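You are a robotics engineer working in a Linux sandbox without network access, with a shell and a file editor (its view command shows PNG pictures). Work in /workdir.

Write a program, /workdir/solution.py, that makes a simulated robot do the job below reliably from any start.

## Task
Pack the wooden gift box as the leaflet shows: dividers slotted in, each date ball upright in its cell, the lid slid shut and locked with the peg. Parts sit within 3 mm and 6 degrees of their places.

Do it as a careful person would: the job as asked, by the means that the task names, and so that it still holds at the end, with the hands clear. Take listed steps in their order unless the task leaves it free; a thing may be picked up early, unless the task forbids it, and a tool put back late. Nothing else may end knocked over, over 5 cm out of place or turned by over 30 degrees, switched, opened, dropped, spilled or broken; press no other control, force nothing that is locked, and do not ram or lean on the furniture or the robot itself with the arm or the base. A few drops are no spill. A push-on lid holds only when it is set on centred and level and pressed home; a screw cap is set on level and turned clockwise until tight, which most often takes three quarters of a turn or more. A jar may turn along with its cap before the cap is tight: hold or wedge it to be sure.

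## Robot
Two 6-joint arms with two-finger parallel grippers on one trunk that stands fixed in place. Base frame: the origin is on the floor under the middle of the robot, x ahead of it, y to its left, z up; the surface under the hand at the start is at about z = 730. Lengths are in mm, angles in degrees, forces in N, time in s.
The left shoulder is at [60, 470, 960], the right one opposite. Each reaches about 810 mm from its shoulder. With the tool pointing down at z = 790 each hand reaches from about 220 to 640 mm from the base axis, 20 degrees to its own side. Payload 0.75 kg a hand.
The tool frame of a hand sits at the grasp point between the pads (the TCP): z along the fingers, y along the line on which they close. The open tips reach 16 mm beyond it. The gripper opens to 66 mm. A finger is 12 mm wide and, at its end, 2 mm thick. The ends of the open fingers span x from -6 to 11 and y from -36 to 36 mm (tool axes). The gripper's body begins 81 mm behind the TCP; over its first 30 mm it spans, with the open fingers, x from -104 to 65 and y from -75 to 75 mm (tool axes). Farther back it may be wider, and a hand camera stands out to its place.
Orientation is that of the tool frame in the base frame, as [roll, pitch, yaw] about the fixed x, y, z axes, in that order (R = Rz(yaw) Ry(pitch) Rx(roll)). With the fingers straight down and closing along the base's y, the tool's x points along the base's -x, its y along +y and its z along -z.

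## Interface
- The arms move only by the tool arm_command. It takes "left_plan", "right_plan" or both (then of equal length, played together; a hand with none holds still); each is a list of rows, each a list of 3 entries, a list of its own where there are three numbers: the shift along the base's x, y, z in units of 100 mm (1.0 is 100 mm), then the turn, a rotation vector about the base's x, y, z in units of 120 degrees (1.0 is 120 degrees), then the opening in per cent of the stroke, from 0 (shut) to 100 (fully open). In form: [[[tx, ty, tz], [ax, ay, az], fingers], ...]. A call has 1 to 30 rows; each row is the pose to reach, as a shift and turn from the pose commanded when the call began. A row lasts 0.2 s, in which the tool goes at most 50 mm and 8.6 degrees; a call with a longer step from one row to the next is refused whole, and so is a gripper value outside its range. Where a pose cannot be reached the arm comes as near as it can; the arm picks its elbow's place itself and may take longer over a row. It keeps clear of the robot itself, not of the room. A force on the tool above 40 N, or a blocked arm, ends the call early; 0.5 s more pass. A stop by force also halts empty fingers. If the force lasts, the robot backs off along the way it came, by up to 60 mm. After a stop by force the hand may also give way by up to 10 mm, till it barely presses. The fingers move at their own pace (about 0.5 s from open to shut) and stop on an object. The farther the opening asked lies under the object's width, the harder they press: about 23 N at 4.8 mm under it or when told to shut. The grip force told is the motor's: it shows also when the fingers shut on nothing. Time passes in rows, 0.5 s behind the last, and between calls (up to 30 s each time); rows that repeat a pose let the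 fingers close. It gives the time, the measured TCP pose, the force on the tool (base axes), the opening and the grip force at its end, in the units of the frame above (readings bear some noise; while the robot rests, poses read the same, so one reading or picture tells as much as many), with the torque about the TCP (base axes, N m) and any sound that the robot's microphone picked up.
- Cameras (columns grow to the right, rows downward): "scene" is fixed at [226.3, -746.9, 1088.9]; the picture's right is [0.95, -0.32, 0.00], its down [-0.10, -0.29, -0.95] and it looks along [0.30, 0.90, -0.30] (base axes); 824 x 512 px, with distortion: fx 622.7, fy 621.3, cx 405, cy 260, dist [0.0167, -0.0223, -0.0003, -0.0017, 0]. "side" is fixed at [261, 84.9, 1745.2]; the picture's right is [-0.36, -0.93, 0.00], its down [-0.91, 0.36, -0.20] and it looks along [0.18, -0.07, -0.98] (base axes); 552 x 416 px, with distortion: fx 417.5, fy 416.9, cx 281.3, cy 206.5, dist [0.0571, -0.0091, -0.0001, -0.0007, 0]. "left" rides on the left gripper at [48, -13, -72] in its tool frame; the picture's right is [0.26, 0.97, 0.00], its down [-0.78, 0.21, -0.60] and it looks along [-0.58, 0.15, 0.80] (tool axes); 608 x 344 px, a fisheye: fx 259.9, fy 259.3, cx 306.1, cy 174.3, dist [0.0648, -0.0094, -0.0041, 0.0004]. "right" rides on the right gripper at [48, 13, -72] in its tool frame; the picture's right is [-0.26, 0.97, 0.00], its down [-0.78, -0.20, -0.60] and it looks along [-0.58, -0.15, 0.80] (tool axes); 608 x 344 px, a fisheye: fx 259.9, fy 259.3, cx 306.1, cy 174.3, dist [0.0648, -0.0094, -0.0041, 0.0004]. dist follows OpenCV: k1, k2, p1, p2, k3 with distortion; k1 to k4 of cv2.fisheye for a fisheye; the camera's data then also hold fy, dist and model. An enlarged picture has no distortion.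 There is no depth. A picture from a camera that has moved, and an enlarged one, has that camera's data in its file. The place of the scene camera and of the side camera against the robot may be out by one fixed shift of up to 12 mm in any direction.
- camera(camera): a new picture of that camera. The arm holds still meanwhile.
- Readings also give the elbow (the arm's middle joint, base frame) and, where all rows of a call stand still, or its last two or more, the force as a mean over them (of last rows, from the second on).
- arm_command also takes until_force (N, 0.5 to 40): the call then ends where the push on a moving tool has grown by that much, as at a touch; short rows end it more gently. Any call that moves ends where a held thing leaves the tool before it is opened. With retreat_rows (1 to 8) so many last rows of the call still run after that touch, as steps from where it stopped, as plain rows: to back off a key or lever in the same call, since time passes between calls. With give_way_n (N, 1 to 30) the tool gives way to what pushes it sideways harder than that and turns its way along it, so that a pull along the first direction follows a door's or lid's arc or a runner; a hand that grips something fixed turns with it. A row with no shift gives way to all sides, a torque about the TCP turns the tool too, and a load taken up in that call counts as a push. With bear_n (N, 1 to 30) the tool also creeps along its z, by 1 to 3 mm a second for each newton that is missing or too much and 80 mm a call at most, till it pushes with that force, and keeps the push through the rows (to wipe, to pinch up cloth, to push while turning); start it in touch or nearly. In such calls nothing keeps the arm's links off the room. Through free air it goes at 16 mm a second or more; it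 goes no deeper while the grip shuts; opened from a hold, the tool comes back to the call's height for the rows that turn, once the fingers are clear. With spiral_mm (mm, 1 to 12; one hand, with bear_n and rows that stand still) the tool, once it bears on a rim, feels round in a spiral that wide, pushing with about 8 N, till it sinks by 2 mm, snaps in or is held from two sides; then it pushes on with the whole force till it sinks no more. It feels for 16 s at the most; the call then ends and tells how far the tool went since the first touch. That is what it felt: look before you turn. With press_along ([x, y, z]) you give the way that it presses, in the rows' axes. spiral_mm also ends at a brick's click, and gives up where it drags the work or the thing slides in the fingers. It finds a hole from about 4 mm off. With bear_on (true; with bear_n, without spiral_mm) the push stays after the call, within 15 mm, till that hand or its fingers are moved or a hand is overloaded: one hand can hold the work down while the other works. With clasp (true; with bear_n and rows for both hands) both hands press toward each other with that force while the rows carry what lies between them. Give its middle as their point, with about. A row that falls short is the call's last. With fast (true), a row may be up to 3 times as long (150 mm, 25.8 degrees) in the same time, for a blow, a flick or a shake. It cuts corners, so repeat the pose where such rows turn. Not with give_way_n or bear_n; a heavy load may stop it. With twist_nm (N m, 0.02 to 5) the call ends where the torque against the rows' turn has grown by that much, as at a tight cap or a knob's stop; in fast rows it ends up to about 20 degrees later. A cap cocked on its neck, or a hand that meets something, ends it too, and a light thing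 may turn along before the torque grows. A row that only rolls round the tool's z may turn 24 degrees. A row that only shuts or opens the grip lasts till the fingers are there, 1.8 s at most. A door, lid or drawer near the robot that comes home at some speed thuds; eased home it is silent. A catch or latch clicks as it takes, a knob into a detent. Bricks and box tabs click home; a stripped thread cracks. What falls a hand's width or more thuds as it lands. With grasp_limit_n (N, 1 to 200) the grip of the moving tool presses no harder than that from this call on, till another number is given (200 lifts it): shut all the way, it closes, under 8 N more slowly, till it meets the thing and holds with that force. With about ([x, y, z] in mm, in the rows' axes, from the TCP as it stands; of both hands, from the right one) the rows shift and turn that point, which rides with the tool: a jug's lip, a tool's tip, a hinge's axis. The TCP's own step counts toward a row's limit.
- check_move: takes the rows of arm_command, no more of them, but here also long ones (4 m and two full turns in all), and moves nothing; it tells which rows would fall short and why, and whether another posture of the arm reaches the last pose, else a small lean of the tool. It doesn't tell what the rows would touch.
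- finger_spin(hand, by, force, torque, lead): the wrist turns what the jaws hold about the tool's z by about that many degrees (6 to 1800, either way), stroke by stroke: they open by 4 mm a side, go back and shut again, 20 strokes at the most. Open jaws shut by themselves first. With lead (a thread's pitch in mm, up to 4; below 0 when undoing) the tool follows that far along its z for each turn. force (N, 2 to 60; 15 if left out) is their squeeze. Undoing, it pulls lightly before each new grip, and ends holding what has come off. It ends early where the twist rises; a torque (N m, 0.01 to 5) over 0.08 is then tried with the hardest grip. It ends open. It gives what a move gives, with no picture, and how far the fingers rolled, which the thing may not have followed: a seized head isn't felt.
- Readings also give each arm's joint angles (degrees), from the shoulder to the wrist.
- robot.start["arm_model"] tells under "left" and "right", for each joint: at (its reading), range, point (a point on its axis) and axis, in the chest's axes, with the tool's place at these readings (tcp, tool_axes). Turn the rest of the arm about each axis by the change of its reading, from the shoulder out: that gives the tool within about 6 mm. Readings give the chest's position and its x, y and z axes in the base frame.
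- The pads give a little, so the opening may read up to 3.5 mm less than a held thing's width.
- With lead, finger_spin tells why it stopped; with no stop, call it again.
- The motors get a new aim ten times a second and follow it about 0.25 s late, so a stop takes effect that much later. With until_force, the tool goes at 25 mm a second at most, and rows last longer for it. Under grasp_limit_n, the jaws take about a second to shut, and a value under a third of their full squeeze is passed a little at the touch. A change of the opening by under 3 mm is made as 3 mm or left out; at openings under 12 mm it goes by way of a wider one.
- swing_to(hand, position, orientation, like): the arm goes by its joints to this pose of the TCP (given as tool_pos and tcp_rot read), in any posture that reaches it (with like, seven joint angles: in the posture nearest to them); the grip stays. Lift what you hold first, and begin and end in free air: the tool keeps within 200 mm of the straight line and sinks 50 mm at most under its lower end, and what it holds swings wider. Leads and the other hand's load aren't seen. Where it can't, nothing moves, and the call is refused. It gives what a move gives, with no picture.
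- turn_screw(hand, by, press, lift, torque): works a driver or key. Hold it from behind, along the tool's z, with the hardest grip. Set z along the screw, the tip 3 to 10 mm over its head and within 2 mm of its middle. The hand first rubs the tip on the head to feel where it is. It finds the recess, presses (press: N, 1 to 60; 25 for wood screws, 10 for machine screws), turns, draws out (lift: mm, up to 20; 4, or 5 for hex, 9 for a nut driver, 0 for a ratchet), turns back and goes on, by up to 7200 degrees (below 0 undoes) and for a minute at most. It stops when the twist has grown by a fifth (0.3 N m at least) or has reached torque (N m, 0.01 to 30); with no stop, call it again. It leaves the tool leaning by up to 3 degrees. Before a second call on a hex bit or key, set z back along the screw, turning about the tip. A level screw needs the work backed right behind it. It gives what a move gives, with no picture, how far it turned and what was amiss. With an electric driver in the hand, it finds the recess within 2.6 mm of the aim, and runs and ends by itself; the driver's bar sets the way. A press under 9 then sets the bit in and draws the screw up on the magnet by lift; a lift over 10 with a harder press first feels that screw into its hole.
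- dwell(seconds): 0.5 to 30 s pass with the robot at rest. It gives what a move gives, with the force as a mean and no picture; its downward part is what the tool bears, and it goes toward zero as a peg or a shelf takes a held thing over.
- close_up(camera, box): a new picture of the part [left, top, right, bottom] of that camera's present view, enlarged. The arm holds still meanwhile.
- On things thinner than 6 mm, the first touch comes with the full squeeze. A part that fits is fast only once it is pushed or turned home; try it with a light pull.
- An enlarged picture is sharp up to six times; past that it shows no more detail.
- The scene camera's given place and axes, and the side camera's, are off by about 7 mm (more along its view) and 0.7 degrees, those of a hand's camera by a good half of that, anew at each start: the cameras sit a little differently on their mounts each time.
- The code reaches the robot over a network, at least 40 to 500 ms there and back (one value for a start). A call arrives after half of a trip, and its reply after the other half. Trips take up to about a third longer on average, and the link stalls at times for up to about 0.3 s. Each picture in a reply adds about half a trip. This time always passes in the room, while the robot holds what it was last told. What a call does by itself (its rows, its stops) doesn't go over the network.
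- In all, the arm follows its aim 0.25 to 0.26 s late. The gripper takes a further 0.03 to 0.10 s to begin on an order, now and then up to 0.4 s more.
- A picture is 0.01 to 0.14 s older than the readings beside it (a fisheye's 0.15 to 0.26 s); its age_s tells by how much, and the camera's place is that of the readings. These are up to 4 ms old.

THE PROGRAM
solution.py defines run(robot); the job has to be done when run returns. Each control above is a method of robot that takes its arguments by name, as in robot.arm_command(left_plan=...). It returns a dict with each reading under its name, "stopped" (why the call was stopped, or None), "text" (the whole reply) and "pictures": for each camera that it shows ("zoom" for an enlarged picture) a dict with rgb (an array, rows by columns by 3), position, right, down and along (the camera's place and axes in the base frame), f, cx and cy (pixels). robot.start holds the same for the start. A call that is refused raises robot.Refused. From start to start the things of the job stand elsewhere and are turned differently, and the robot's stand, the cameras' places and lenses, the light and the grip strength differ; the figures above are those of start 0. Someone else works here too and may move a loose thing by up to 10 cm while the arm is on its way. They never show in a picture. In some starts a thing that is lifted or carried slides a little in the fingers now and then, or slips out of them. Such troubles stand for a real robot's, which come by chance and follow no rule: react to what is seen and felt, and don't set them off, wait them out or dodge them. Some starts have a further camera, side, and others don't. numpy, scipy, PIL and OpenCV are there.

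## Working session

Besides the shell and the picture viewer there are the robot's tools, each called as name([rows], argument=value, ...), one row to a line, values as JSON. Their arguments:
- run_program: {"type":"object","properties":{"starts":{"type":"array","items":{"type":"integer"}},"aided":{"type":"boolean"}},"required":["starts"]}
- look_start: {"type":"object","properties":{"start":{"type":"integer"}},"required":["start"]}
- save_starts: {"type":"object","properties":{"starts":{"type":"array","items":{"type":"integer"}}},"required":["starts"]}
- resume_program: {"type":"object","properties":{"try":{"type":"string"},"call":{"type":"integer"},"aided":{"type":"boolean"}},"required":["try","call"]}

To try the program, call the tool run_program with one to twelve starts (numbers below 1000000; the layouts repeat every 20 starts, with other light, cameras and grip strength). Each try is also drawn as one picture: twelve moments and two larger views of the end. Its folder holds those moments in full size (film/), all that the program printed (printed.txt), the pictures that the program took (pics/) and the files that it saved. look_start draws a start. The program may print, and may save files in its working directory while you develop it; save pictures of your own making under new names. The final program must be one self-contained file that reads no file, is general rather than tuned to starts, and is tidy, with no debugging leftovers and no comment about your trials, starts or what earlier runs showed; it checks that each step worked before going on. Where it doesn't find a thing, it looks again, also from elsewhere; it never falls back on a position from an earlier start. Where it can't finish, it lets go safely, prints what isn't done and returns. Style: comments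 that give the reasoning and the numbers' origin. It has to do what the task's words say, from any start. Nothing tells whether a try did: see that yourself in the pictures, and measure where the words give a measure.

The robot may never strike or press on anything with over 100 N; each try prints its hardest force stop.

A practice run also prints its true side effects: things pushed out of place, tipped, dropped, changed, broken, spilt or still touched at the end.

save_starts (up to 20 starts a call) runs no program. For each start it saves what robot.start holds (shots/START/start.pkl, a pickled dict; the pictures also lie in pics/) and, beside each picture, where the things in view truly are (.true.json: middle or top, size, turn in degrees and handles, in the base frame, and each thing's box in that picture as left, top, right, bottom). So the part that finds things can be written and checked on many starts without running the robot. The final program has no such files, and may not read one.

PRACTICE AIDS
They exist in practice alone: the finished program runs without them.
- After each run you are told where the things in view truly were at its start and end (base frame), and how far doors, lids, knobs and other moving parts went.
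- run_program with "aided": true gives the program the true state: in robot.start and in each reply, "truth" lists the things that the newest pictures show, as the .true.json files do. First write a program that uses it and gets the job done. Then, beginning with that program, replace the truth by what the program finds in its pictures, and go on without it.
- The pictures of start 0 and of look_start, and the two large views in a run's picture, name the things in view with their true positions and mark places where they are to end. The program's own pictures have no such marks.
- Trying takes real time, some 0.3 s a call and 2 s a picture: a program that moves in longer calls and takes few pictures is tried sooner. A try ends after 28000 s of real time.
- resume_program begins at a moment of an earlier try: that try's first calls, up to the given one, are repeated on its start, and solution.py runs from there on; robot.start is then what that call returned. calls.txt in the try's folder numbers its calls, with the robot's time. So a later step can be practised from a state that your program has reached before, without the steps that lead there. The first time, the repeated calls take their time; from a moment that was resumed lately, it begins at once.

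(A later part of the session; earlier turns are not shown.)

```bash
cd /workdir && sed -n 325,665p src/f_job.py
```

```text
            raise Trouble("the divider doesn't go down between the walls")
        self.slotted = True
        arm.move(arm.pose @ inv(askew(home)), free=False)

    def line_up_divider(self, home, aside, height):
        """Steer the divider between the walls till it is level and that far aside and up."""
        arm, inside = self.left, height < DIVIDER_HEIGHT
        for _ in range(8):
            now = self.see_held_divider(home)
            error = np.abs(gap(now, shift(0, aside, height)))
            # A degree of heading shifts the ends by 1.5 mm; the slots have 0.5 mm of play a side.
            miss = 0 if inside else error[1] + 1.5 * error[5]
            if (miss < 0.65 and error[2] < 2.2 and error[4] < 1) or miss > 10:
                break
            # Lengthwise the walls have it now; to pull against them would only drag the box.
            arm.settle(self.box @ home @ shift(now[0, 3], aside, height) @ inv(arm.held), 0.15, 2, 1)
        if miss > 2:
            raise Trouble("the divider doesn't line up with its slots")

    def drop_divider(self, home):
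        """Let the divider drop from 3 mm over its slots; the fingers stay round it till it is in."""
        arm = self.left
        shape = arm.load
        try:
            # The measure may be off by as much as the slots' play, so after a miss the aim varies.
            for aside in (0, 0, 0.7, -0.7, 1.4, -1.4):
                self.line_up_divider(home, aside, DIVIDER_HEIGHT + 3)
                arm.release(12)
                arm.grip(0)
                # Fingers that shut on nothing tell that it has dropped.
                if arm.opening < 0.8:
                    return
                arm.load, arm.held = shape, arm.held @ shift(z=-6)
                if high_end(self.see_held_divider(home, slid=2)) < DIVIDER_HEIGHT - 3:
                    return
            raise Trouble("the divider doesn't drop into its slots")
        except Trouble:
            # Drawn straight up between the walls it might wedge and lift the box.
            if arm.load:
                arm.move(self.box @ home @ shift(z=DIVIDER_HEIGHT + 4) @ inv(arm.held), free=False)
                arm.move(arm.pose @ askew(home), free=False)
                self.slotted = False
            raise

    def see_divider(self, shape, home):
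        """The pose of a divider that is in or on its slots, in the frame of its place."""
        arm = self.left
        arm.asked = STROKE
        arm.move(self.box @ aim(-60, 70, 130, -45))  # over a corner, both kinds show their sides
        view = arm.look(put(self.box, (0, 0, 20)), 260)
        self.see_box(view, 2, [(shape, self.box @ home)])
        best = Fit(self.box)
        for out in (0, 0.5, 1):  # the farther out of its slots, the less they guide it
            if best.share < 0.75:
                prior = self.box @ home @ shift(z=out * DIVIDER_HEIGHT)
                doubt = [0.5, 0.5 + 2 * out, 5, 1, 2, 0.3 + out]
                best = better(best, view.fit(shape, prior, doubt, self.around()))
        if not shape.shown_by(best):
            raise Trouble(f"the {shape.name} isn't seen in the box")
        return inv(self.box @ home) @ best.pose

    def add_divider(self, long, side):
        arm, helper = self.arms
        shape, home = divider_shape(long), divider_pose(long, side)
        helper.asked = STROKE
        helper.move(self.box @ aim(-150, -190, 140, 57, 15))  # clear of the other hand's body
        if not self.slotted:
            if not arm.load:
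                self.take_divider(long)
            self.lower_divider(home)
            self.drop_divider(home)
        for last in (False, False, False, True):
            if arm.opening < 12:
                arm.release(12)
                arm.rise(45)
            seat = self.see_divider(shape, home)
            if high_end(seat) < 2.5:  # 3 mm are allowed
                break
            if last:
                raise Trouble("the divider doesn't go home")
            # When one end drops 3 degrees ahead of the other, it wedges between the walls.
            self.grip_divider(shape, self.box @ home @ seat)
            if high_end(seat) < DIVIDER_HEIGHT - 2:
                self.line_up_divider(home, 0, 4)
            else:
                self.drop_divider(home)
        self.slotted = False
        # Like the liners, it looks a little lower than it is.
        corners = (put(home, np.array(block[:3]).T).round(3) for block in divider_blocks(long))
        blocks = [(*np.minimum(pair, (np.inf, np.inf, LINER_Z - 0.4)).T, BIRCH) for pair in corners]
        self.build(blocks + pale_tops(blocks))

    # -------- balls outside the box

    def see_ball(self, shape, place):
        """The pose of a ball that stands or lies near place, from two sides; None if it has gone."""
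        arm, misfits, view = self.right, 0, None
        for side in (-45, 45):
            over = shift(*place[:3, 3]) @ turn(z=bearing(arm, place))
            spot = next(filter(arm.reaches, (over @ aim(5, side, 85, 0, tilt) for tilt in (5, 20, 35))), None)
            if spot is not None:
                arm.move(spot)
                view = arm.look(put(place, (0, 0, BALL_MIDDLE)))
                place = view.fit(shape, place, slack(7, 4), self.around()).pose
                misfits += posture_misfits(view, shape, put(place, (0, 0, BALL_MIDDLE)))
        if view is None:
            return None
        # The right posture leads by 0.2 or more. Only a fallen ball lies, so standing gets half of that.
        misfits[0] -= 0.1
        place = shift(*put(place, (0, 0, BALL_MIDDLE))) @ POSTURES[misfits.argmin()] @ shift(z=-BALL_MIDDLE)
        fit = view.fit(shape, place, slack(3, 3), self.around())
        return fit.pose if fit.share > 0.45 else None

    def find_ball(self, shape):
        """The pose of the nearest such ball outside the box."""
        arm = self.right

        def find():
            # The outline of a standing ball fits only a third of one that lies.
            found = find_round(arm.look(), shape, 18, 16.5, arm.pose[:2, 3], 240, self.around(), least=0.3)
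            places = [fit.pose for fit in found if np.abs((inv(self.box) @ fit.pose)[:2, 3]).max() > 105]
            places.sort(key=lambda place: norm(place[:3, 3] - arm.chain.points[1]))
            poses = (self.see_ball(shape, place) for place in places)
            return next((pose for pose in poses if pose is not None), None)

        # Over the right side of the table, then farther and farther round it.
        spots = [aim(x, y, 895, yaw, tilt) for x, y, yaw, tilt in
                 ((450, -215, 10, 0), (520, -215, 10, 0), (430, -150, 10, 0), (430, -310, 20, 0),
                  (540, -290, 20, 0), (340, -230, 10, 0), (560, -20, 45, 20), (500, -400, 10, 0))]
        return self.search(arm, shape.name, spots, find)

    def lift_ball(self, shape, place, grip):
        """Take a ball, lift it over the box's rim, and see how it sits in the fingers."""
        arm = self.right
        self.take(arm, shape, place, grip, slack(4, 3), 52, BALL_WIDTHS, BALL_SQUEEZE)
        self.vacant.append(put(place, (0, 0, BALL_MIDDLE)) - (0, 0, BALL_MIDDLE))
        arm.rise(58)
        arm.held = inv(arm.pose) @ arm.peer().locate(shape, arm.pose @ arm.held, slack(2, 1))

    def righting_grip(self, place):
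        """The grip on a ball from which tilting the hand brings it nearest to upright."""
        rim = put(place, (0, 0, CUP_RIM))
        grips = [inv(place) @ grasp(*rim, yaw, tilt, depth=5)
                 for yaw in range(-60, 150, 10) for tilt in TILTS]
        grips.sort(key=lambda grip: min(lean(aim(0, 0, 0, 0, tilt) @ inv(grip)) for tilt in TILTS))
        for grip in grips:
            if self.fits(self.right, place @ grip):
                return grip
        raise Trouble("the ball is out of reach")

    def stand_ball(self):
        """Set the held ball on a vacant place: upright, or else on its side for a second round.

        From a lean of under 34 degrees its weight is still over the cup's foot, and rights it.
        """
        arm, options, places = self.right, [], enumerate(self.vacant)
        for (number, place), aside, tilt in itertools.product(places, (0, 20, 40, -20), TILTS):
            ball = aim(0, 0, 0, bearing(arm, shift(*place)) + aside, tilt) @ arm.held
            x, y, _ = put(ball, (0, 0, BALL_MIDDLE))
            lowest = put(ball, arm.load.parts[0])[:, 2].min()
            rank = round(lean(ball) if lean(ball) < 30 else 30 + abs(lean(ball) - ON_ITS_SIDE))
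            options.append((rank, number, shift(*(place - (x, y, lowest - 2))) @ ball @ inv(arm.held)))
        for _, number, tool in sorted(options, key=lambda option: option[:2]):
            if self.fits(arm, tool):
                arm.move(shift(z=70) @ tool)
                arm.move(tool, pace=8)
                arm.settle(tool, 3, 1.5)
                arm.release(56)
                self.vacant.pop(number)
                arm.rise(70)
                return
        raise Trouble("there is no free place for the ball")

    def take_ball(self, shape, cell):
        """Take a ball the way that its cell needs; one that lies, or stands too tight, is moved first."""
        for _ in range(5):
            place = self.find_ball(shape)
            for grip in self.cell_grips(self.right, cell) if lean(place) < 30 else ():
                turned = self.facing(self.right, place, grip)
                if turned is not None:
                    self.lift_ball(shape, turned, grip)
                    return
            self.lift_ball(shape, place, self.righting_grip(place))
            self.stand_ball()
        raise Trouble(f"the {shape.name} doesn't stay upright")

    # -------- balls in the box

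    def cell_grips(self, arm, cell):
        """The grips that reach a ball in a cell, those that leave the fingers most room first."""
        home, fingers = cell_pose(cell), finger_points(34.4)  # as wide as the cup's rim

        def room(angles):
            """The fingers' least distance from the cell's sides (50 by 56 mm) and the box's walls."""
            grip = ball_grip(*angles)
            points = put(shift(z=3) @ grip, fingers)
            x, y, z = put(home, points).T
            aside = np.c_[25 - abs(points[:, 0]), 28 - abs(points[:, 1]),
                          INSIDE_X - abs(x), INSIDE_Y + y, INSIDE_Y - y]
            above = z[:, None] - [LINER_Z, LINER_Z, RIM_Z, RIM_Z, SILL_Z]
            clear = np.hypot(aside.clip(0), above.clip(0)) + np.maximum(aside, above).clip(None, 0)
            # The camera has to see the ball's middle over the rim.
            sight = (grip @ arm.eye)[:3, 3] - (0, 0, BALL_MIDDLE)
            at_rim = put(home, sight * (RIM_Z - FLOOR_Z - BALL_MIDDLE) / sight[2])
            hidden = max(0, *(np.abs(at_rim[:2]) + 5 - (INSIDE_X, INSIDE_Y)))
            # Ties go to grips without roll, and with the wrist near the middle of its range.
            yaw, _, roll = angles
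            return clear.min() - 0.15 * hidden - 0.05 * abs(roll) - 0.005 * abs(yaw + 20 * arm.sign)

        options = itertools.product(-arm.sign * np.arange(-40, 100, 10), range(-10, 31, 5), (-5, 0, 5))
        grips = (ball_grip(*angles) for angles in sorted(options, key=room, reverse=True)[:150])
        return (grip for grip in grips if arm.reaches(self.box @ home @ grip))

    def regrip_ball(self, arm, shape, pose):
        """Shut the fingers on the ball at that pose in a cell; tells whether they got it."""
        arm.grip(0, grasp_limit_n=BALL_SQUEEZE)
        if arm.opening < BALL_WIDTHS[0]:
            arm.grip(39)
            return False
        arm.load, arm.held = shape, inv(arm.pose) @ pose
        return True

    def grip_in_cell(self, arm, shape, cell, at):
        """Take hold of a ball whose pose in the box is at."""
        home, grip = cell_pose(cell), next(self.cell_grips(arm, cell), None)
        if grip is None:
            raise Trouble("a cell is out of reach")
        arm.asked = 41
        # Halfway to the ball, and 4 mm high, the open fingers clear both it and the cell's sides.
        over = shift(*np.clip(gap(at, home)[:2] / 2, -3.5, 3.5), 4) @ home
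        arm.move(self.box @ over @ shift(z=70) @ grip)
        arm.move(self.box @ over @ shift(z=24) @ grip, pace=12)
        self.see_box(arm.peer(), 3)
        arm.settle(self.box @ over @ shift(z=16) @ grip, 0.6, 2)
        arm.move(self.box @ over @ grip, pace=4, free=False)
        if not self.regrip_ball(arm, shape, self.box @ at):
            raise Trouble(f"the fingers didn't get the {shape.name}")

    def see_cells(self, shapes):
        """Fit from above the ball that shapes gives for each cell; the poses are in the box's frame."""
        arm, fits = self.left, {}
        arm.asked = STROKE
        self.right.move(PARK["right"])
        for column in (1, 0, -1):
            middle = self.box @ cell_pose((0, column))
            arm.move(middle @ aim(0, 25, 120, -90, 10))
            view = arm.look(put(middle, (0, 0, BALL_MIDDLE)))
            self.see_box(view, 2)
            for cell in (cell for cell in shapes if cell[1] == column):
                # It is either near the middle, or anywhere in the cell.
                fit = partial(view.fit, shapes[cell], self.box @ cell_pose(cell), others=self.bare_box())
                fits[cell] = better(fit(slack(2.5), enough=0.55), fit(slack(6), enough=0.55))
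                fits[cell].pose = inv(self.box) @ fits[cell].pose
        return fits

    def take_stray(self, shape):
        """A ball that has slipped may have fallen into any empty cell; if so, lift it out."""
        cells = itertools.product((-1, 0, 1), repeat=2)
        fits = self.see_cells({cell: shape for cell in cells if cell not in self.balls})
        self.left.move(PARK["left"])
        for cell, fit in sorted(fits.items(), key=lambda item: -item[1].share):
            # The lines of an empty cell mimic a quarter of a ball's outline. A ball has 12 mm of room.
            if shape.shown_by(fit) and np.abs(gap(fit.pose, cell_pose(cell))[:2]).max() < 15:
                self.grip_in_cell(self.right, shape, cell, fit.pose)
                self.right.rise(75)
                break

    def set_ball_down(self, arm, cell):
        """From 2.5 mm over the floor: centre the ball, let go, and check before the fingers leave."""
        shape, home = arm.load, cell_pose(cell)
        self.balls.pop(cell, None)

        def look(ball):
            view = arm.peer()
            self.see_box(view, 1.5, [(shape, ball)])
            return view

        try:
            for last in (False, False, True):
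                for _ in range(3):
                    now = arm.pose @ arm.held
                    fit = look(now).fit(shape, now, slack(1.5, 0.7), self.around(), 0.5)
                    # A dark ball before a dark wall may not show; it is then where the hand has it.
                    now = fit.pose if shape.shown_by(fit) else now
                    error = gap(self.box @ home @ shift(z=2.5), now)[:3]
                    if norm(error[:2]) < 0.9 and abs(error[2]) < 1.5:
                        break
                    arm.settle(shift(*error) @ arm.pose, 0.3, 1.5, 1)
                arm.release(39)  # 2 mm off the cup on each side, and still clear of the dividers
                fit = look(now).fit(shape, self.box @ home, slack(1.5), self.around(), 0.5)
                if last or not shape.shown_by(fit) or norm(gap(self.box @ home, fit.pose)[:2]) < 1.3:
                    break
                # If it has slid down in the fingers, their tips would now pinch it above its middle.
                if put(inv(fit.pose) @ arm.pose, TIPS)[2] > BALL_MIDDLE - 1:
                    break
                if not self.regrip_ball(arm, shape, fit.pose):
                    break
        finally:
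            # Even after trouble it stays in its cell; all balls are measured again before the lid.
            self.balls[cell], arm.load = (shape, home), None
        arm.rise(75)

    def add_ball(self, flavour, cell):
        arm, shape, home = self.right, Ball(flavour), cell_pose(cell)
        if cell in self.balls:
            return
        if arm.slipped and not arm.load:
            self.take_stray(shape)
        if arm.load:
            self.stand_ball()  # after trouble, how it sits in the fingers isn't known
        self.take_ball(shape, cell)
        # It passes 12 mm over the rim, and is seen against its cell from just over the other balls.
        arm.carry(self.box @ home @ shift(z=62))
        arm.carry(self.box @ home @ shift(z=40), pace=12)
        view = arm.peer()
        self.see_box(view, 3, [(shape, arm.pose @ arm.held)])
        arm.held = inv(arm.pose) @ self.see_load(arm, view, slack(1.5, 0.7), self.around())
        arm.carry(self.box @ home @ shift(z=12), pace=8)
        arm.settle(self.box @ home @ shift(z=12) @ inv(arm.held), 0.6, 2)
        arm.carry(self.box @ home @ shift(z=2.5), pace=5, free=False)
        self.set_ball_down(arm, cell)

    def check_balls(self):
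        """Measure all balls, and centre anew those that are off."""
        for last in (False, False, False, True):
            shapes = {cell: shape for cell, (shape, _) in self.balls.items()}
            self.balls = {cell: (shapes[cell], fit.pose) for cell, fit in self.see_cells(shapes).items()}
            # The measure is good to about 0.6 mm, and 3 mm are allowed.
            wrong = [cell for cell, (_, at) in self.balls.items()
                     if norm(gap(at, cell_pose(cell))[:2]) > (2.4 if last else 1.8)]
            if not wrong:
                return
            if last:
                raise Trouble("a ball doesn't stay in the middle of its cell")
            for cell in wrong:
                arm, other = self.arms if cell[1] >= 0 else self.arms[::-1]
                other.move(PARK[other.side])
                shape, at = self.balls[cell]
                self.grip_in_cell(arm, shape, cell, at)
                self.set_ball_down(arm, cell)
```

```bash
cd /workdir && cat src/e_find.py src/c_shapes.py; cat dev/tip.py dev/bias.py dev/b1.py dev/rs.sh dev/mk.sh; ls runs | tail -12
```

```text
# ---------------------------------------------------------------- finding things

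TABLE_Z = 730.0
TRAY_Z = TABLE_Z + 10  # top of the balls' tray and of the board that the dividers stand on


def find_box(view, shape, shut=False):
    """Look for the box anywhere in a view: by its felt, the one broad yellow patch, or by its lid."""
    if shut:
        return view.fit(shape, find_lid(view, [TABLE_Z + PANE_TOP]).pose, slack(2, 2, 0.5, 1))
    colour, usable, places = view.map(TABLE_Z + 15, view.middle(TABLE_Z), 260, 2.0)
    red, green, blue = np.moveaxis(np.log(colour), -1, 0)
    yellow = 2 * green - red - blue
    # Felt lies about 0.6 above any of the woods in this measure, whatever the camera's tint.
    felt = usable & (yellow > np.median(yellow[usable]) + 0.3)
    felt = cv2.morphologyEx(felt.astype(np.uint8), cv2.MORPH_OPEN, np.ones((3, 3), np.uint8))
    felt = cv2.morphologyEx(felt, cv2.MORPH_CLOSE, np.ones((13, 13), np.uint8))
    # The felt is about 150 by 170 mm; what a finger hides counts neither for nor against a place.
    score = cv2.blur(np.where(felt, 1.0, -1.0 * usable), (85, 75), borderType=cv2.BORDER_CONSTANT)
    x, y, _ = places[score >= score.max() - 0.02].mean(0)
    best = Fit(np.eye(4))
    # The walls hide a strip of the felt, and the arm isn't calibrated yet: hence the wide slack.
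    for aside, angle in itertools.product((0, -20, 20), (0, -12, 12, -24, 24)):
        guess = shift(x, y + aside, TABLE_Z) @ turn(z=angle)
        best = better(best, view.fit(shape, guess, slack(12, 10, 3.5, 5)))
        if best.share > 0.78 and best.count > 250:
            break
    return best


def read_top_edge(view, pose):
    """From a pale line along pose's x: where its middle is, whether it is long, and whether gold."""
    ticks = np.arange(-140.0, 141)
    lines = np.stack(np.meshgrid(ticks, [0, -12, 12], [DIVIDER_HEIGHT - 0.5]), -1)[:, :, 0]
    pixels = view.pixels(put(inv(view.pose) @ pose, lines))
    top, one, other = np.log(view.sample(view.colour, pixels))
    # Birch is about 1 above walnut in the logarithm of green.
    pale = (np.clip(top - np.minimum(one, other), 0, 0.7)[:, 1] - 0.35) * view.usable(pixels[0])
    off = np.abs(ticks[95:-95, None] - ticks)
    # A short divider's top is one pale run; a long one's is longer, and broken by its notches.
    scores = np.array([(off < 81.5) @ pale, ((off < 90.5) & (abs(off - SLOT_Y) > 2)) @ pale])
    long, index = np.unravel_index(scores.argmax(), scores.shape)
    # The lid's gold line is as long and as wide, but 0.7 of its contrast is yellow; of birch's, 0.3.
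    red, green, blue = np.median((top - (one + other) / 2)[off[index] < 75], axis=0)
    return ticks[95 + index], bool(long), 2 * green - red - blue > 0.5 * green


def fit_divider(view, guess):
    """(fit, whether it is a long one) of a divider that stands along guess's x, or None."""
    # Its long edges place it sideways whatever its kind; only then can its top be read.
    guess = view.fit(divider_shape(False), guess, [0.1, 3, 1, 1, 0.3, 1.5]).pose
    along, long, gold = read_top_edge(view, guess)
    fit = view.fit(divider_shape(long), guess @ shift(along), [2, 1, 2, 1, 0.5, 0.5], enough=0.85)
    return (fit, long) if fit.share > 0.65 and fit.count > 80 and not gold else None


def find_dividers(view, middle):
    """What fit_divider gives for the dividers that stand near middle."""
    colour, usable, places = view.map(TRAY_Z + DIVIDER_HEIGHT - 3, middle, 170)
    green = cv2.GaussianBlur(np.log(colour[..., 1]), (0, 0), 1.0)
    size = len(green)
    scores = []
    for angle in range(-30, 31, 2):
        # Turned so that a divider runs along a row, it is a pale ridge about 160 mm long.
        spin = cv2.getRotationMatrix2D((size // 2, size // 2), -angle, 1)
        turned = cv2.warpAffine(green, spin, (size, size))
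        valid = cv2.warpAffine(usable.astype(np.float32), spin, (size, size))
        ridge = turned - np.maximum(np.roll(turned, 10, 0), np.roll(turned, -10, 0))
        score = cv2.blur(np.clip(ridge, -0.1, 0.4) * valid, (171, 1))
        scores.append(cv2.warpAffine(score, spin, (size, size), flags=cv2.WARP_INVERSE_MAP))
    scores = np.array(scores)
    found = []
    # A whole divider scores the ridge's cap of 0.4; one that is mostly hidden still gets a third.
    while len(found) < 4 and scores.max() > 0.12:
        index, row, col = np.unravel_index(scores.argmax(), scores.shape)
        guess = shift(*places[row, col, :2], TRAY_Z) @ turn(z=90 + 2 * index - 30)
        found += filter(None, [fit_divider(view, guess)])
        local = np.abs(put(inv(guess), places))
        scores[:, (local[..., 0] < 170) & (local[..., 1] < 14)] = 0
    return found


def find_round(view, shape, height, radius, middle, half, others, least=0.6):
    """Fits of the round things of one kind that stand near middle, the best first.

    On the level plane at that height over the tray they show as spots of that radius, which differ
    from all their sides alike. The misfit is 0 for such a spot and 1 for plain wood.
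    """
    colour, usable, places = view.map(TRAY_Z + height, middle, half, 1.5)
    colour = cv2.GaussianBlur(np.log(colour), (0, 0), radius / 6)
    step = COLOURS[shape.own] - COLOURS[BIRCH]
    misfits = []
    for angle in np.radians(np.arange(0, 360, 30)):
        by = np.rint(1.1 * radius * np.array([np.cos(angle), np.sin(angle)])).astype(int)
        error = colour - np.roll(colour, by, (0, 1)) - step
        misfits.append(np.minimum((error @ SCATTER * error).sum(2) / (step @ SCATTER @ step), 1))
    misfit = cv2.GaussianBlur(np.where(usable, np.mean(misfits, 0), 1), (0, 0), radius / 5)
    fits = []
    for _ in range(5):
        row, col = np.unravel_index(misfit.argmin(), misfit.shape)
        if misfit[row, col] > 0.6:
            break
        guess = shift(*places[row, col, :2], TRAY_Z)
        fit = view.fit(shape, guess, slack(4, 1), others, enough=0.6)
        if fit.share > least and fit.count > 20:
            fits.append(fit)
        misfit[norm(places - places[row, col], axis=2) < 2 * radius] = 1
    return fits


# A ball stands, or has rolled onto the side of its cup, onto the cup's rim, or beyond that; the
# angles are those at which its shape rests on a plane.
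ON_ITS_SIDE = 71
POSTURES = [np.eye(4)] + [turn(z=way) @ turn(y=over) for over in (ON_ITS_SIDE, 107, 131)
                          for way in range(0, 360, 10)]


def posture_misfits(view, shape, middle):
    """How far (mean square, mm) the outline of the ball round middle is from each posture's."""
    sight = middle - view.pose[:3, 3]
    angles = np.radians(np.arange(0, 360, 7.5))
    waves = np.c_[np.cos(angles), np.sin(angles), np.ones_like(angles)]
    outward = waves[:, :2] @ np.linalg.svd(sight[None])[2][1:]
    # Along each spoke the outline lies where the ball's colour (level 1) gives way to the ground's
    # (level 0). The ball's own shadow has 0.3 for the dark cocoa, and less than 0 for the others.
    ticks = np.arange(9, 29, 0.2)
    pixels = view.pixels(put(inv(view.pose), middle + outward[:, None] * ticks[:, None]))
    colour = np.log(view.sample(view.colour, pixels))
    step = COLOURS[shape.own] - COLOURS[BIRCH]
    level = (colour - np.median(colour[:, -20:], axis=(0, 1))) @ SCATTER @ step / (step @ SCATTER @ step)
    seen = ticks[np.cumsum(level.clip(0, 1) - (0.65 if shape.own == COCOA else 0.38), 1).argmax(1)]
    # A posture's outline is the hull of the ball and of its cup, in perspective.
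    cups = np.array([put(posture, shape.parts[0] - (0, 0, BALL_MIDDLE)) for posture in POSTURES])
    cups /= 1 + cups @ sight[:, None] / (sight @ sight)
    support = (cups @ outward.T).max(1).clip(BALL_RADIUS)
    expected = (support[:, None] / (outward @ outward.T).clip(0.01)).min(2)
    good = view.usable(pixels).all(1) & (abs(seen - 18) < 6)
    if good.mean() < 0.5:
        return np.zeros(len(POSTURES))
    # What a shift or a change of size would explain says nothing about the posture.
    error, waves = (expected - seen)[:, good], waves[good]
    return np.minimum((error - error @ waves @ np.linalg.pinv(waves)) ** 2, 2).mean(1)


def tip_hidden(view, peg):
    """Whether the peg shows its shaft but not its tip; brass is about 0.8 yellower than walnut."""
    points = put(inv(view.pose) @ peg, np.outer([[-1, -0.5, 0], [14, 16, 18]], (0, 0, 1)))
    colour = view.sample(view.colour, view.pixels(points).reshape(2, 3, 2))
    tip, shaft = (np.log(colour) @ (-1, 2, -1)).mean(1)
    return shaft - tip > 0.4


def find_lid(view, heights):
    """Look for the lid at these heights, by its gold line: a thin, bright, yellow rectangle."""
    best = Fit(np.eye(4))
    for height in heights:
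        colour, usable, places = view.map(height, view.middle(height), 240, 1.5)
        red, green, blue = np.moveaxis(np.log(colour), -1, 0)
        gold = cv2.morphologyEx(2 * green - blue, cv2.MORPH_TOPHAT, np.ones((7, 7), np.uint8))
        gold = cv2.GaussianBlur(np.clip(gold * usable, 0, 1), (0, 0), 1.5)
        tries = []
        for angle in range(-42, 43, 3):
            corners = put(turn(z=angle), [(-76, -81, 0), (76, -81, 0), (76, 81, 0), (-76, 81, 0)])
            frame = cv2.polylines(np.zeros((161, 161), np.float32),
                                  [np.rint(80 + corners[:, 1::-1] / 1.5).astype(np.int32)], True, 1)
            score = cv2.filter2D(gold, -1, frame, borderType=cv2.BORDER_CONSTANT)
            x, y, _ = places[np.unravel_index(score.argmax(), score.shape)]
            tries.append((score.max(), x, y, angle))
        _, x, y, angle = max(tries)
        guess = shift(x, y, height) @ turn(z=angle)
        for tip in (0, -5, -10):  # a lid that has slipped may lie with its nose on the box
            fit = view.fit(LID, guess @ turn(x=tip) @ shift(z=-PANE_TOP), slack(5, 4, 2, 2))
            best = better(best, fit)
            if best.share > 0.8 and best.count > 400:
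                return best
    return best


# ---------------------------------------------------------------- the things

# The box's frame lies on the table under the middle of the inside: x toward the far wall, y toward
# the sill, the low wall that the lid comes in over. The dividers' slots are cut into birch liners.
INSIDE_X, INSIDE_Y = 82.0, 91.0
FLOOR_Z, LINER_Z, SILL_Z, RIM_Z = 6.0, 30.0, 46.0, 55.0
SLOT_X, SLOT_Y = 26.5, 29.5


def box_blocks():
    """The empty box as it looks: its rounded edges show about 0.7 mm lower than the faces lie."""
    x, y, liner, slot = 81.7, 90.8, 3.6, 1.9
    blocks = [((-91, 91), (-99.9, 105.1), (0, 5), WALNUT),
              ((liner - x, x - liner), (liner - y, y - liner), (5, 5.9), FELT),
              ((-91, 91), (-99.9, -y), (0, 54.2), WALNUT),
              ((-91, 91), (y, 105.1), (0, 45.3), WALNUT)]
    for s in (-1, 1):
        blocks += [((s * x, s * 91), (-99.9, 89.5), (0, 54.2), WALNUT),
                   ((s * 86, s * 91), (89.5, 105.1), (0, 49.2), WALNUT)]
        for span in ((-x, -SLOT_X - slot), (slot - SLOT_X, SLOT_X - slot), (SLOT_X + slot, x)):
            blocks.append((span, (s * (y - liner), s * y), (5.9, 29.3), BIRCH))
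        for span in ((-y, -SLOT_Y - slot), (slot - SLOT_Y, SLOT_Y - slot), (SLOT_Y + slot, y)):
            blocks.append(((s * (x - liner), s * x), span, (5.9, 29.3), BIRCH))
    return blocks


def pale_tops(blocks):
    """Pale skins for the tops of liners and dividers: the clearest lines in a packed box."""
    return [(xs, ys, (max(zs), max(zs) + 0.05), PALE) for xs, ys, zs, material in blocks
            if material == BIRCH and max(zs) > LINER_Z - 1]


class FingerOutline:
    """The three straight edges of each finger's outline as its own camera sees them (tool frame).

    Their ends, as (x, y beyond the pad, z), are fitted to pictures of the fingers at several openings.
    """

    def __init__(self, opening):
        lines = [((9.1, 1.3, 16), (15.2, 15.3, -15), 24), ((9.1, 0.1, 16), (-0.8, 0.1, 16), 10),
                 ((-0.8, 0.1, 16), (-7.8, 2.0, -4), 24)]
        points, along, inside = [], [], []
        for side, (start, end, count) in itertools.product((-1, 1), lines):
            start, end, middle = (np.array([start, end, (4, 3, 0)]) + (0, opening / 2, 0)) * (1, side, 1)
            points += list(start + np.outer(np.linspace(0.1, 0.92, count), end - start))
            along += [unit(end - start)] * count
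            inside += [middle] * count
        self.points, self.along, self.inside = np.array(points), np.array(along), np.array(inside)

    def edges(self, view, pose, others=()):
        pixels = view.pixels(put(pose, self.points))
        ahead = view.pixels(put(pose, self.points + 0.1 * self.along))
        normals = unit(ahead - pixels)[:, ::-1] * (1, -1)
        outward = pixels - view.pixels(put(pose, self.inside))
        normals *= np.sign((normals * outward).sum(1))[:, None]
        step = COLOURS[TABLE] - np.log([53.0, 53.0, 54.0])  # wood against the fingers' grey
        return self.points, pixels, normals, np.tile(step, (len(pixels), 1))


def finger_points(opening):
    """Points on the outer edges of both wedge-shaped fingers, from the tips 45 mm back (tool frame)."""
    return np.array([(x, side * (opening / 2 + 1.6 + 0.45 * back), 16 - back)
                     for back in np.arange(0, 46, 1.5) for side in (-1, 1)
                     for x in (-0.8 - 0.42 * back, 9.1 + 0.22 * back)])


def hand_shape(opening):
    """The fingers as stacks of blocks, 1 mm larger than their outline: what they may hide."""
    sections = [(10.3 + 0.2 * back, 2.3 + 0.45 * back, (14 - back, 18 - back)) for back in range(1, 32, 4)]
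    sections += [(15.5, 24, (-30, -15)), (22, 24, (-81, -30))]
    return Shape("hand", [((max(0.35 * zs[0] - 7.6, -25), front),
                           (side * (opening / 2 - 0.7), side * (opening / 2 + thick)), zs, ANY)
                          for side in (-1, 1) for front, thick, zs in sections])


# A divider's frame lies in the middle of its lower edge, x along it.
DIVIDER_HEIGHT = 24.0


def divider_blocks(long):
    """A 3 mm board with two 4 mm notches: from the top in a long one, from below in a short one."""
    half, notch, solid = (90.5, SLOT_Y, (0, 12)) if long else (81.5, SLOT_X, (12, 24))
    spans = (-half, -notch - 2), (2 - notch, notch - 2), (notch + 2, half)
    return ([(span, (-1.5, 1.5), (0, 24), BIRCH) for span in spans]
            + [((x - 2, x + 2), (-1.5, 1.5), solid, BIRCH) for x in (-notch, notch)])


def divider_shape(long):
    return Shape("long divider" if long else "short divider", divider_blocks(long), WALNUT, spacing=1.5)


# A ball's frame lies under the middle of its paper cup, a peg's at its tip.
BALL_MIDDLE, BALL_RADIUS, CUP_RIM = 17.0, 15.9, 14.5
PEG_NECK, PEG_TOP = 26.0, 40.0
NAMES = {COCONUT: "coconut ball", PISTACHIO: "pistachio ball", COCOA: "cocoa ball"}


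class Ball(Round):
    """A date ball in its paper cup. Crumbs and flutes blur its outline; a third of it has to show."""

    def __init__(self, flavour):
        dome = [(BALL_MIDDLE + BALL_RADIUS * np.sin(a), BALL_RADIUS * np.cos(a))
                for a in np.radians(np.arange(-30, 90, 6))]
        super().__init__(NAMES[flavour], [[(0, 11.5), (CUP_RIM, 17.2)], dome], flavour, least=0.33)

    def cast(self, eye, rays):
        """It hides what a sphere just large enough for ball and cup would."""
        middle = np.array([0, 0, 15.5]) - eye
        nearest = rays @ middle
        inside = 18.5 ** 2 - middle @ middle + nearest ** 2
        hit = (inside > 0) & (nearest > 0)
        return np.where(hit, ANY, self.ground), np.where(hit, nearest - np.sqrt(np.abs(inside)), 1e5)


def peg_shape(sunk):
    """The peg, standing that deep in a hole. Brass mirrors the wood, which blurs half its outline."""
    head = [(PEG_NECK, 4), (PEG_NECK + 2, 7), (PEG_TOP - 2, 7), (PEG_TOP, 5)]
    shaft = [(sunk, 2.4), (PEG_NECK, 2.4)]
    return Round("peg", [head, shaft] if sunk < PEG_NECK else [head], BRASS, least=0.4)


# The lid's frame is the box's, when the lid is shut.
PANE_TOP, BAR_TOP, BAR_Y, NOSE_Y = 49.0, 60.0, 98.0, -94.0
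HOLE = shift(-53.3, BAR_Y, BAR_TOP)
BAR = (-81, 81), (91, 105), (SILL_Z, BAR_TOP)


def gold_line(width):
    """The line round the lid's window in twelve blocks; width(middle, across) gives each its width."""
    blocks = []
    for side, part in itertools.product((-1, 1), (-1, 0, 1)):
        for middle, across, length in (((76 * side, 50 * part, PANE_TOP), np.array([1, 0, 0]), 50),
                                       ((47 * part, 80.5 * side, PANE_TOP), np.array([0, 1, 0]), 47)):
            size = width(middle, across) * across + length * across[[1, 0, 2]] + (0, 0, 0.05)
            blocks.append((*zip(middle - size / 2, middle + size / 2), GOLD))
    return blocks


class Lid(Shape):
    """The lid is clear and shows by its gold line. Its handle, a walnut bar, only hides things."""

    def __init__(self):
        super().__init__("lid", [(*BAR, ANY)], WALNUT, least=0.45, fewest=18)

    def edges(self, view, pose, others=()):
        def width(middle, across):
            """The line is 2.4 mm wide; the picture's blur, of about 4 pixels, adds in quadrature."""
            along = across[[1, 0, 2]]
            here, aside, ahead = view.pixels(put(pose, [middle, middle + across, middle + along]))
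            pixels_per_mm = abs(np.linalg.det([unit(ahead - here), aside - here]))
            return np.hypot(2.4, 4 / max(pixels_per_mm, 0.5))

        return Shape(self.name, [(*BAR, ANY)] + gold_line(width), WALNUT).edges(view, pose, others)


LID = Lid()
from lib import *
np.set_printoptions(precision=1,linewidth=220)
vis=[];hid=[]
for d in sorted(glob.glob('/workdir/runs/043_*')+glob.glob('/workdir/runs/050_*')):
    R=Run(os.path.basename(d)); ks=[k for k,f in enumerate(R.fits) if f['by'].startswith('measure') and f['shape'][1].get('name')=='peg']
    last={}
    for k in ks: last[R.fits[k]['call']]=k
    rows=[]
    for k in last.values():
        v=R[k]; t=np.arange(-4,19,1.)
        px=v.pixels(put(inv(v.pose)@v.fitted,np.outer(t,(0,0,1))))
        r,g,b=np.log(v.sample(v.colour,px[None]))[0].T; y=2*g-r-b
        rows.append((y,v.fitted[2,3]))
    print(os.path.basename(d)[-3:],'before',rows[-2][0]); print('    z=%5.1f'%(rows[-1][1]-791),rows[-1][0])
    for y,z in rows: (hid if z<787.5 else vis).append((y[4:7].mean(),y[18:].mean()))
for n,a in (('visible',vis),('hidden',hid)):
    a=np.array(a); print(n,len(a),'tip %.2f..%.2f'%(a[:,0].min(),a[:,0].max()),'shaft %.2f..%.2f'%(a[:,1].min(),a[:,1].max()),'diff %.2f..%.2f'%((a[:,1]-a[:,0]).min(),(a[:,1]-a[:,0]).max()))

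# test: the peg's measured distance is off by BIAS mm along the camera's line of sight
_see_load=Packer.see_load
def see_load_(self,arm,view,doubt,others=()):
    p=_see_load(self,arm,view,doubt,others)
    if arm.load.name!='peg': return p
    return shift(*(BIAS*unit(p[:3,3]-view.pose[:3,3])))@p
Packer.see_load=see_load_
_hid=tip_hidden
def tip_hidden(view,peg):
    h=_hid(view,shift(*(-BIAS*unit(peg[:3,3]-view.pose[:3,3])))@peg); log('HIDDEN',h); return h
_sp=Packer.see_peg
def see_peg_(self):
    p=_sp(self)
    self.right.move(upright(self.box) @ HOLE @ shift(z=22) @ turn(z=20) @ self.peg_grip(), pace=15)
    v=self.look_at_hole(self.box@HOLE@shift(z=-PEG_NECK)); v.fit(peg_shape(PEG_NECK),self.box@HOLE@shift(z=-PEG_NECK),slack(1,3,1),self.bare_box())
    return p
Packer.see_peg=see_peg_
BIAS=6
#!/bin/bash
# rs.sh run step [extra.py] -> solution.py resuming before that step
(cat /workdir/src/[a-y]_*.py /workdir/dev/rec.py; python3 -c "
import pickle,sys
c,t=pickle.load(open('/workdir/runs/$1/out.pkl','rb'))['states'][$2]; print('STATE=%r'%t); print('resume at call',c,file=sys.stderr)"; shift 2; [ -n "$1" ] && cat "$@") > /workdir/solution.py
#!/bin/bash
# mk.sh [extra.py] -> solution.py = library + harness (+ extra)
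cat /workdir/src/[a-y]_*.py /workdir/dev/rec.py "$@" > /workdir/solution.py
049_start119
049_start120
049_start121
049_start122
049_start123
049_start124
049_start125
050_start120
050_start121
051_start121
052_start120
053_start121
```

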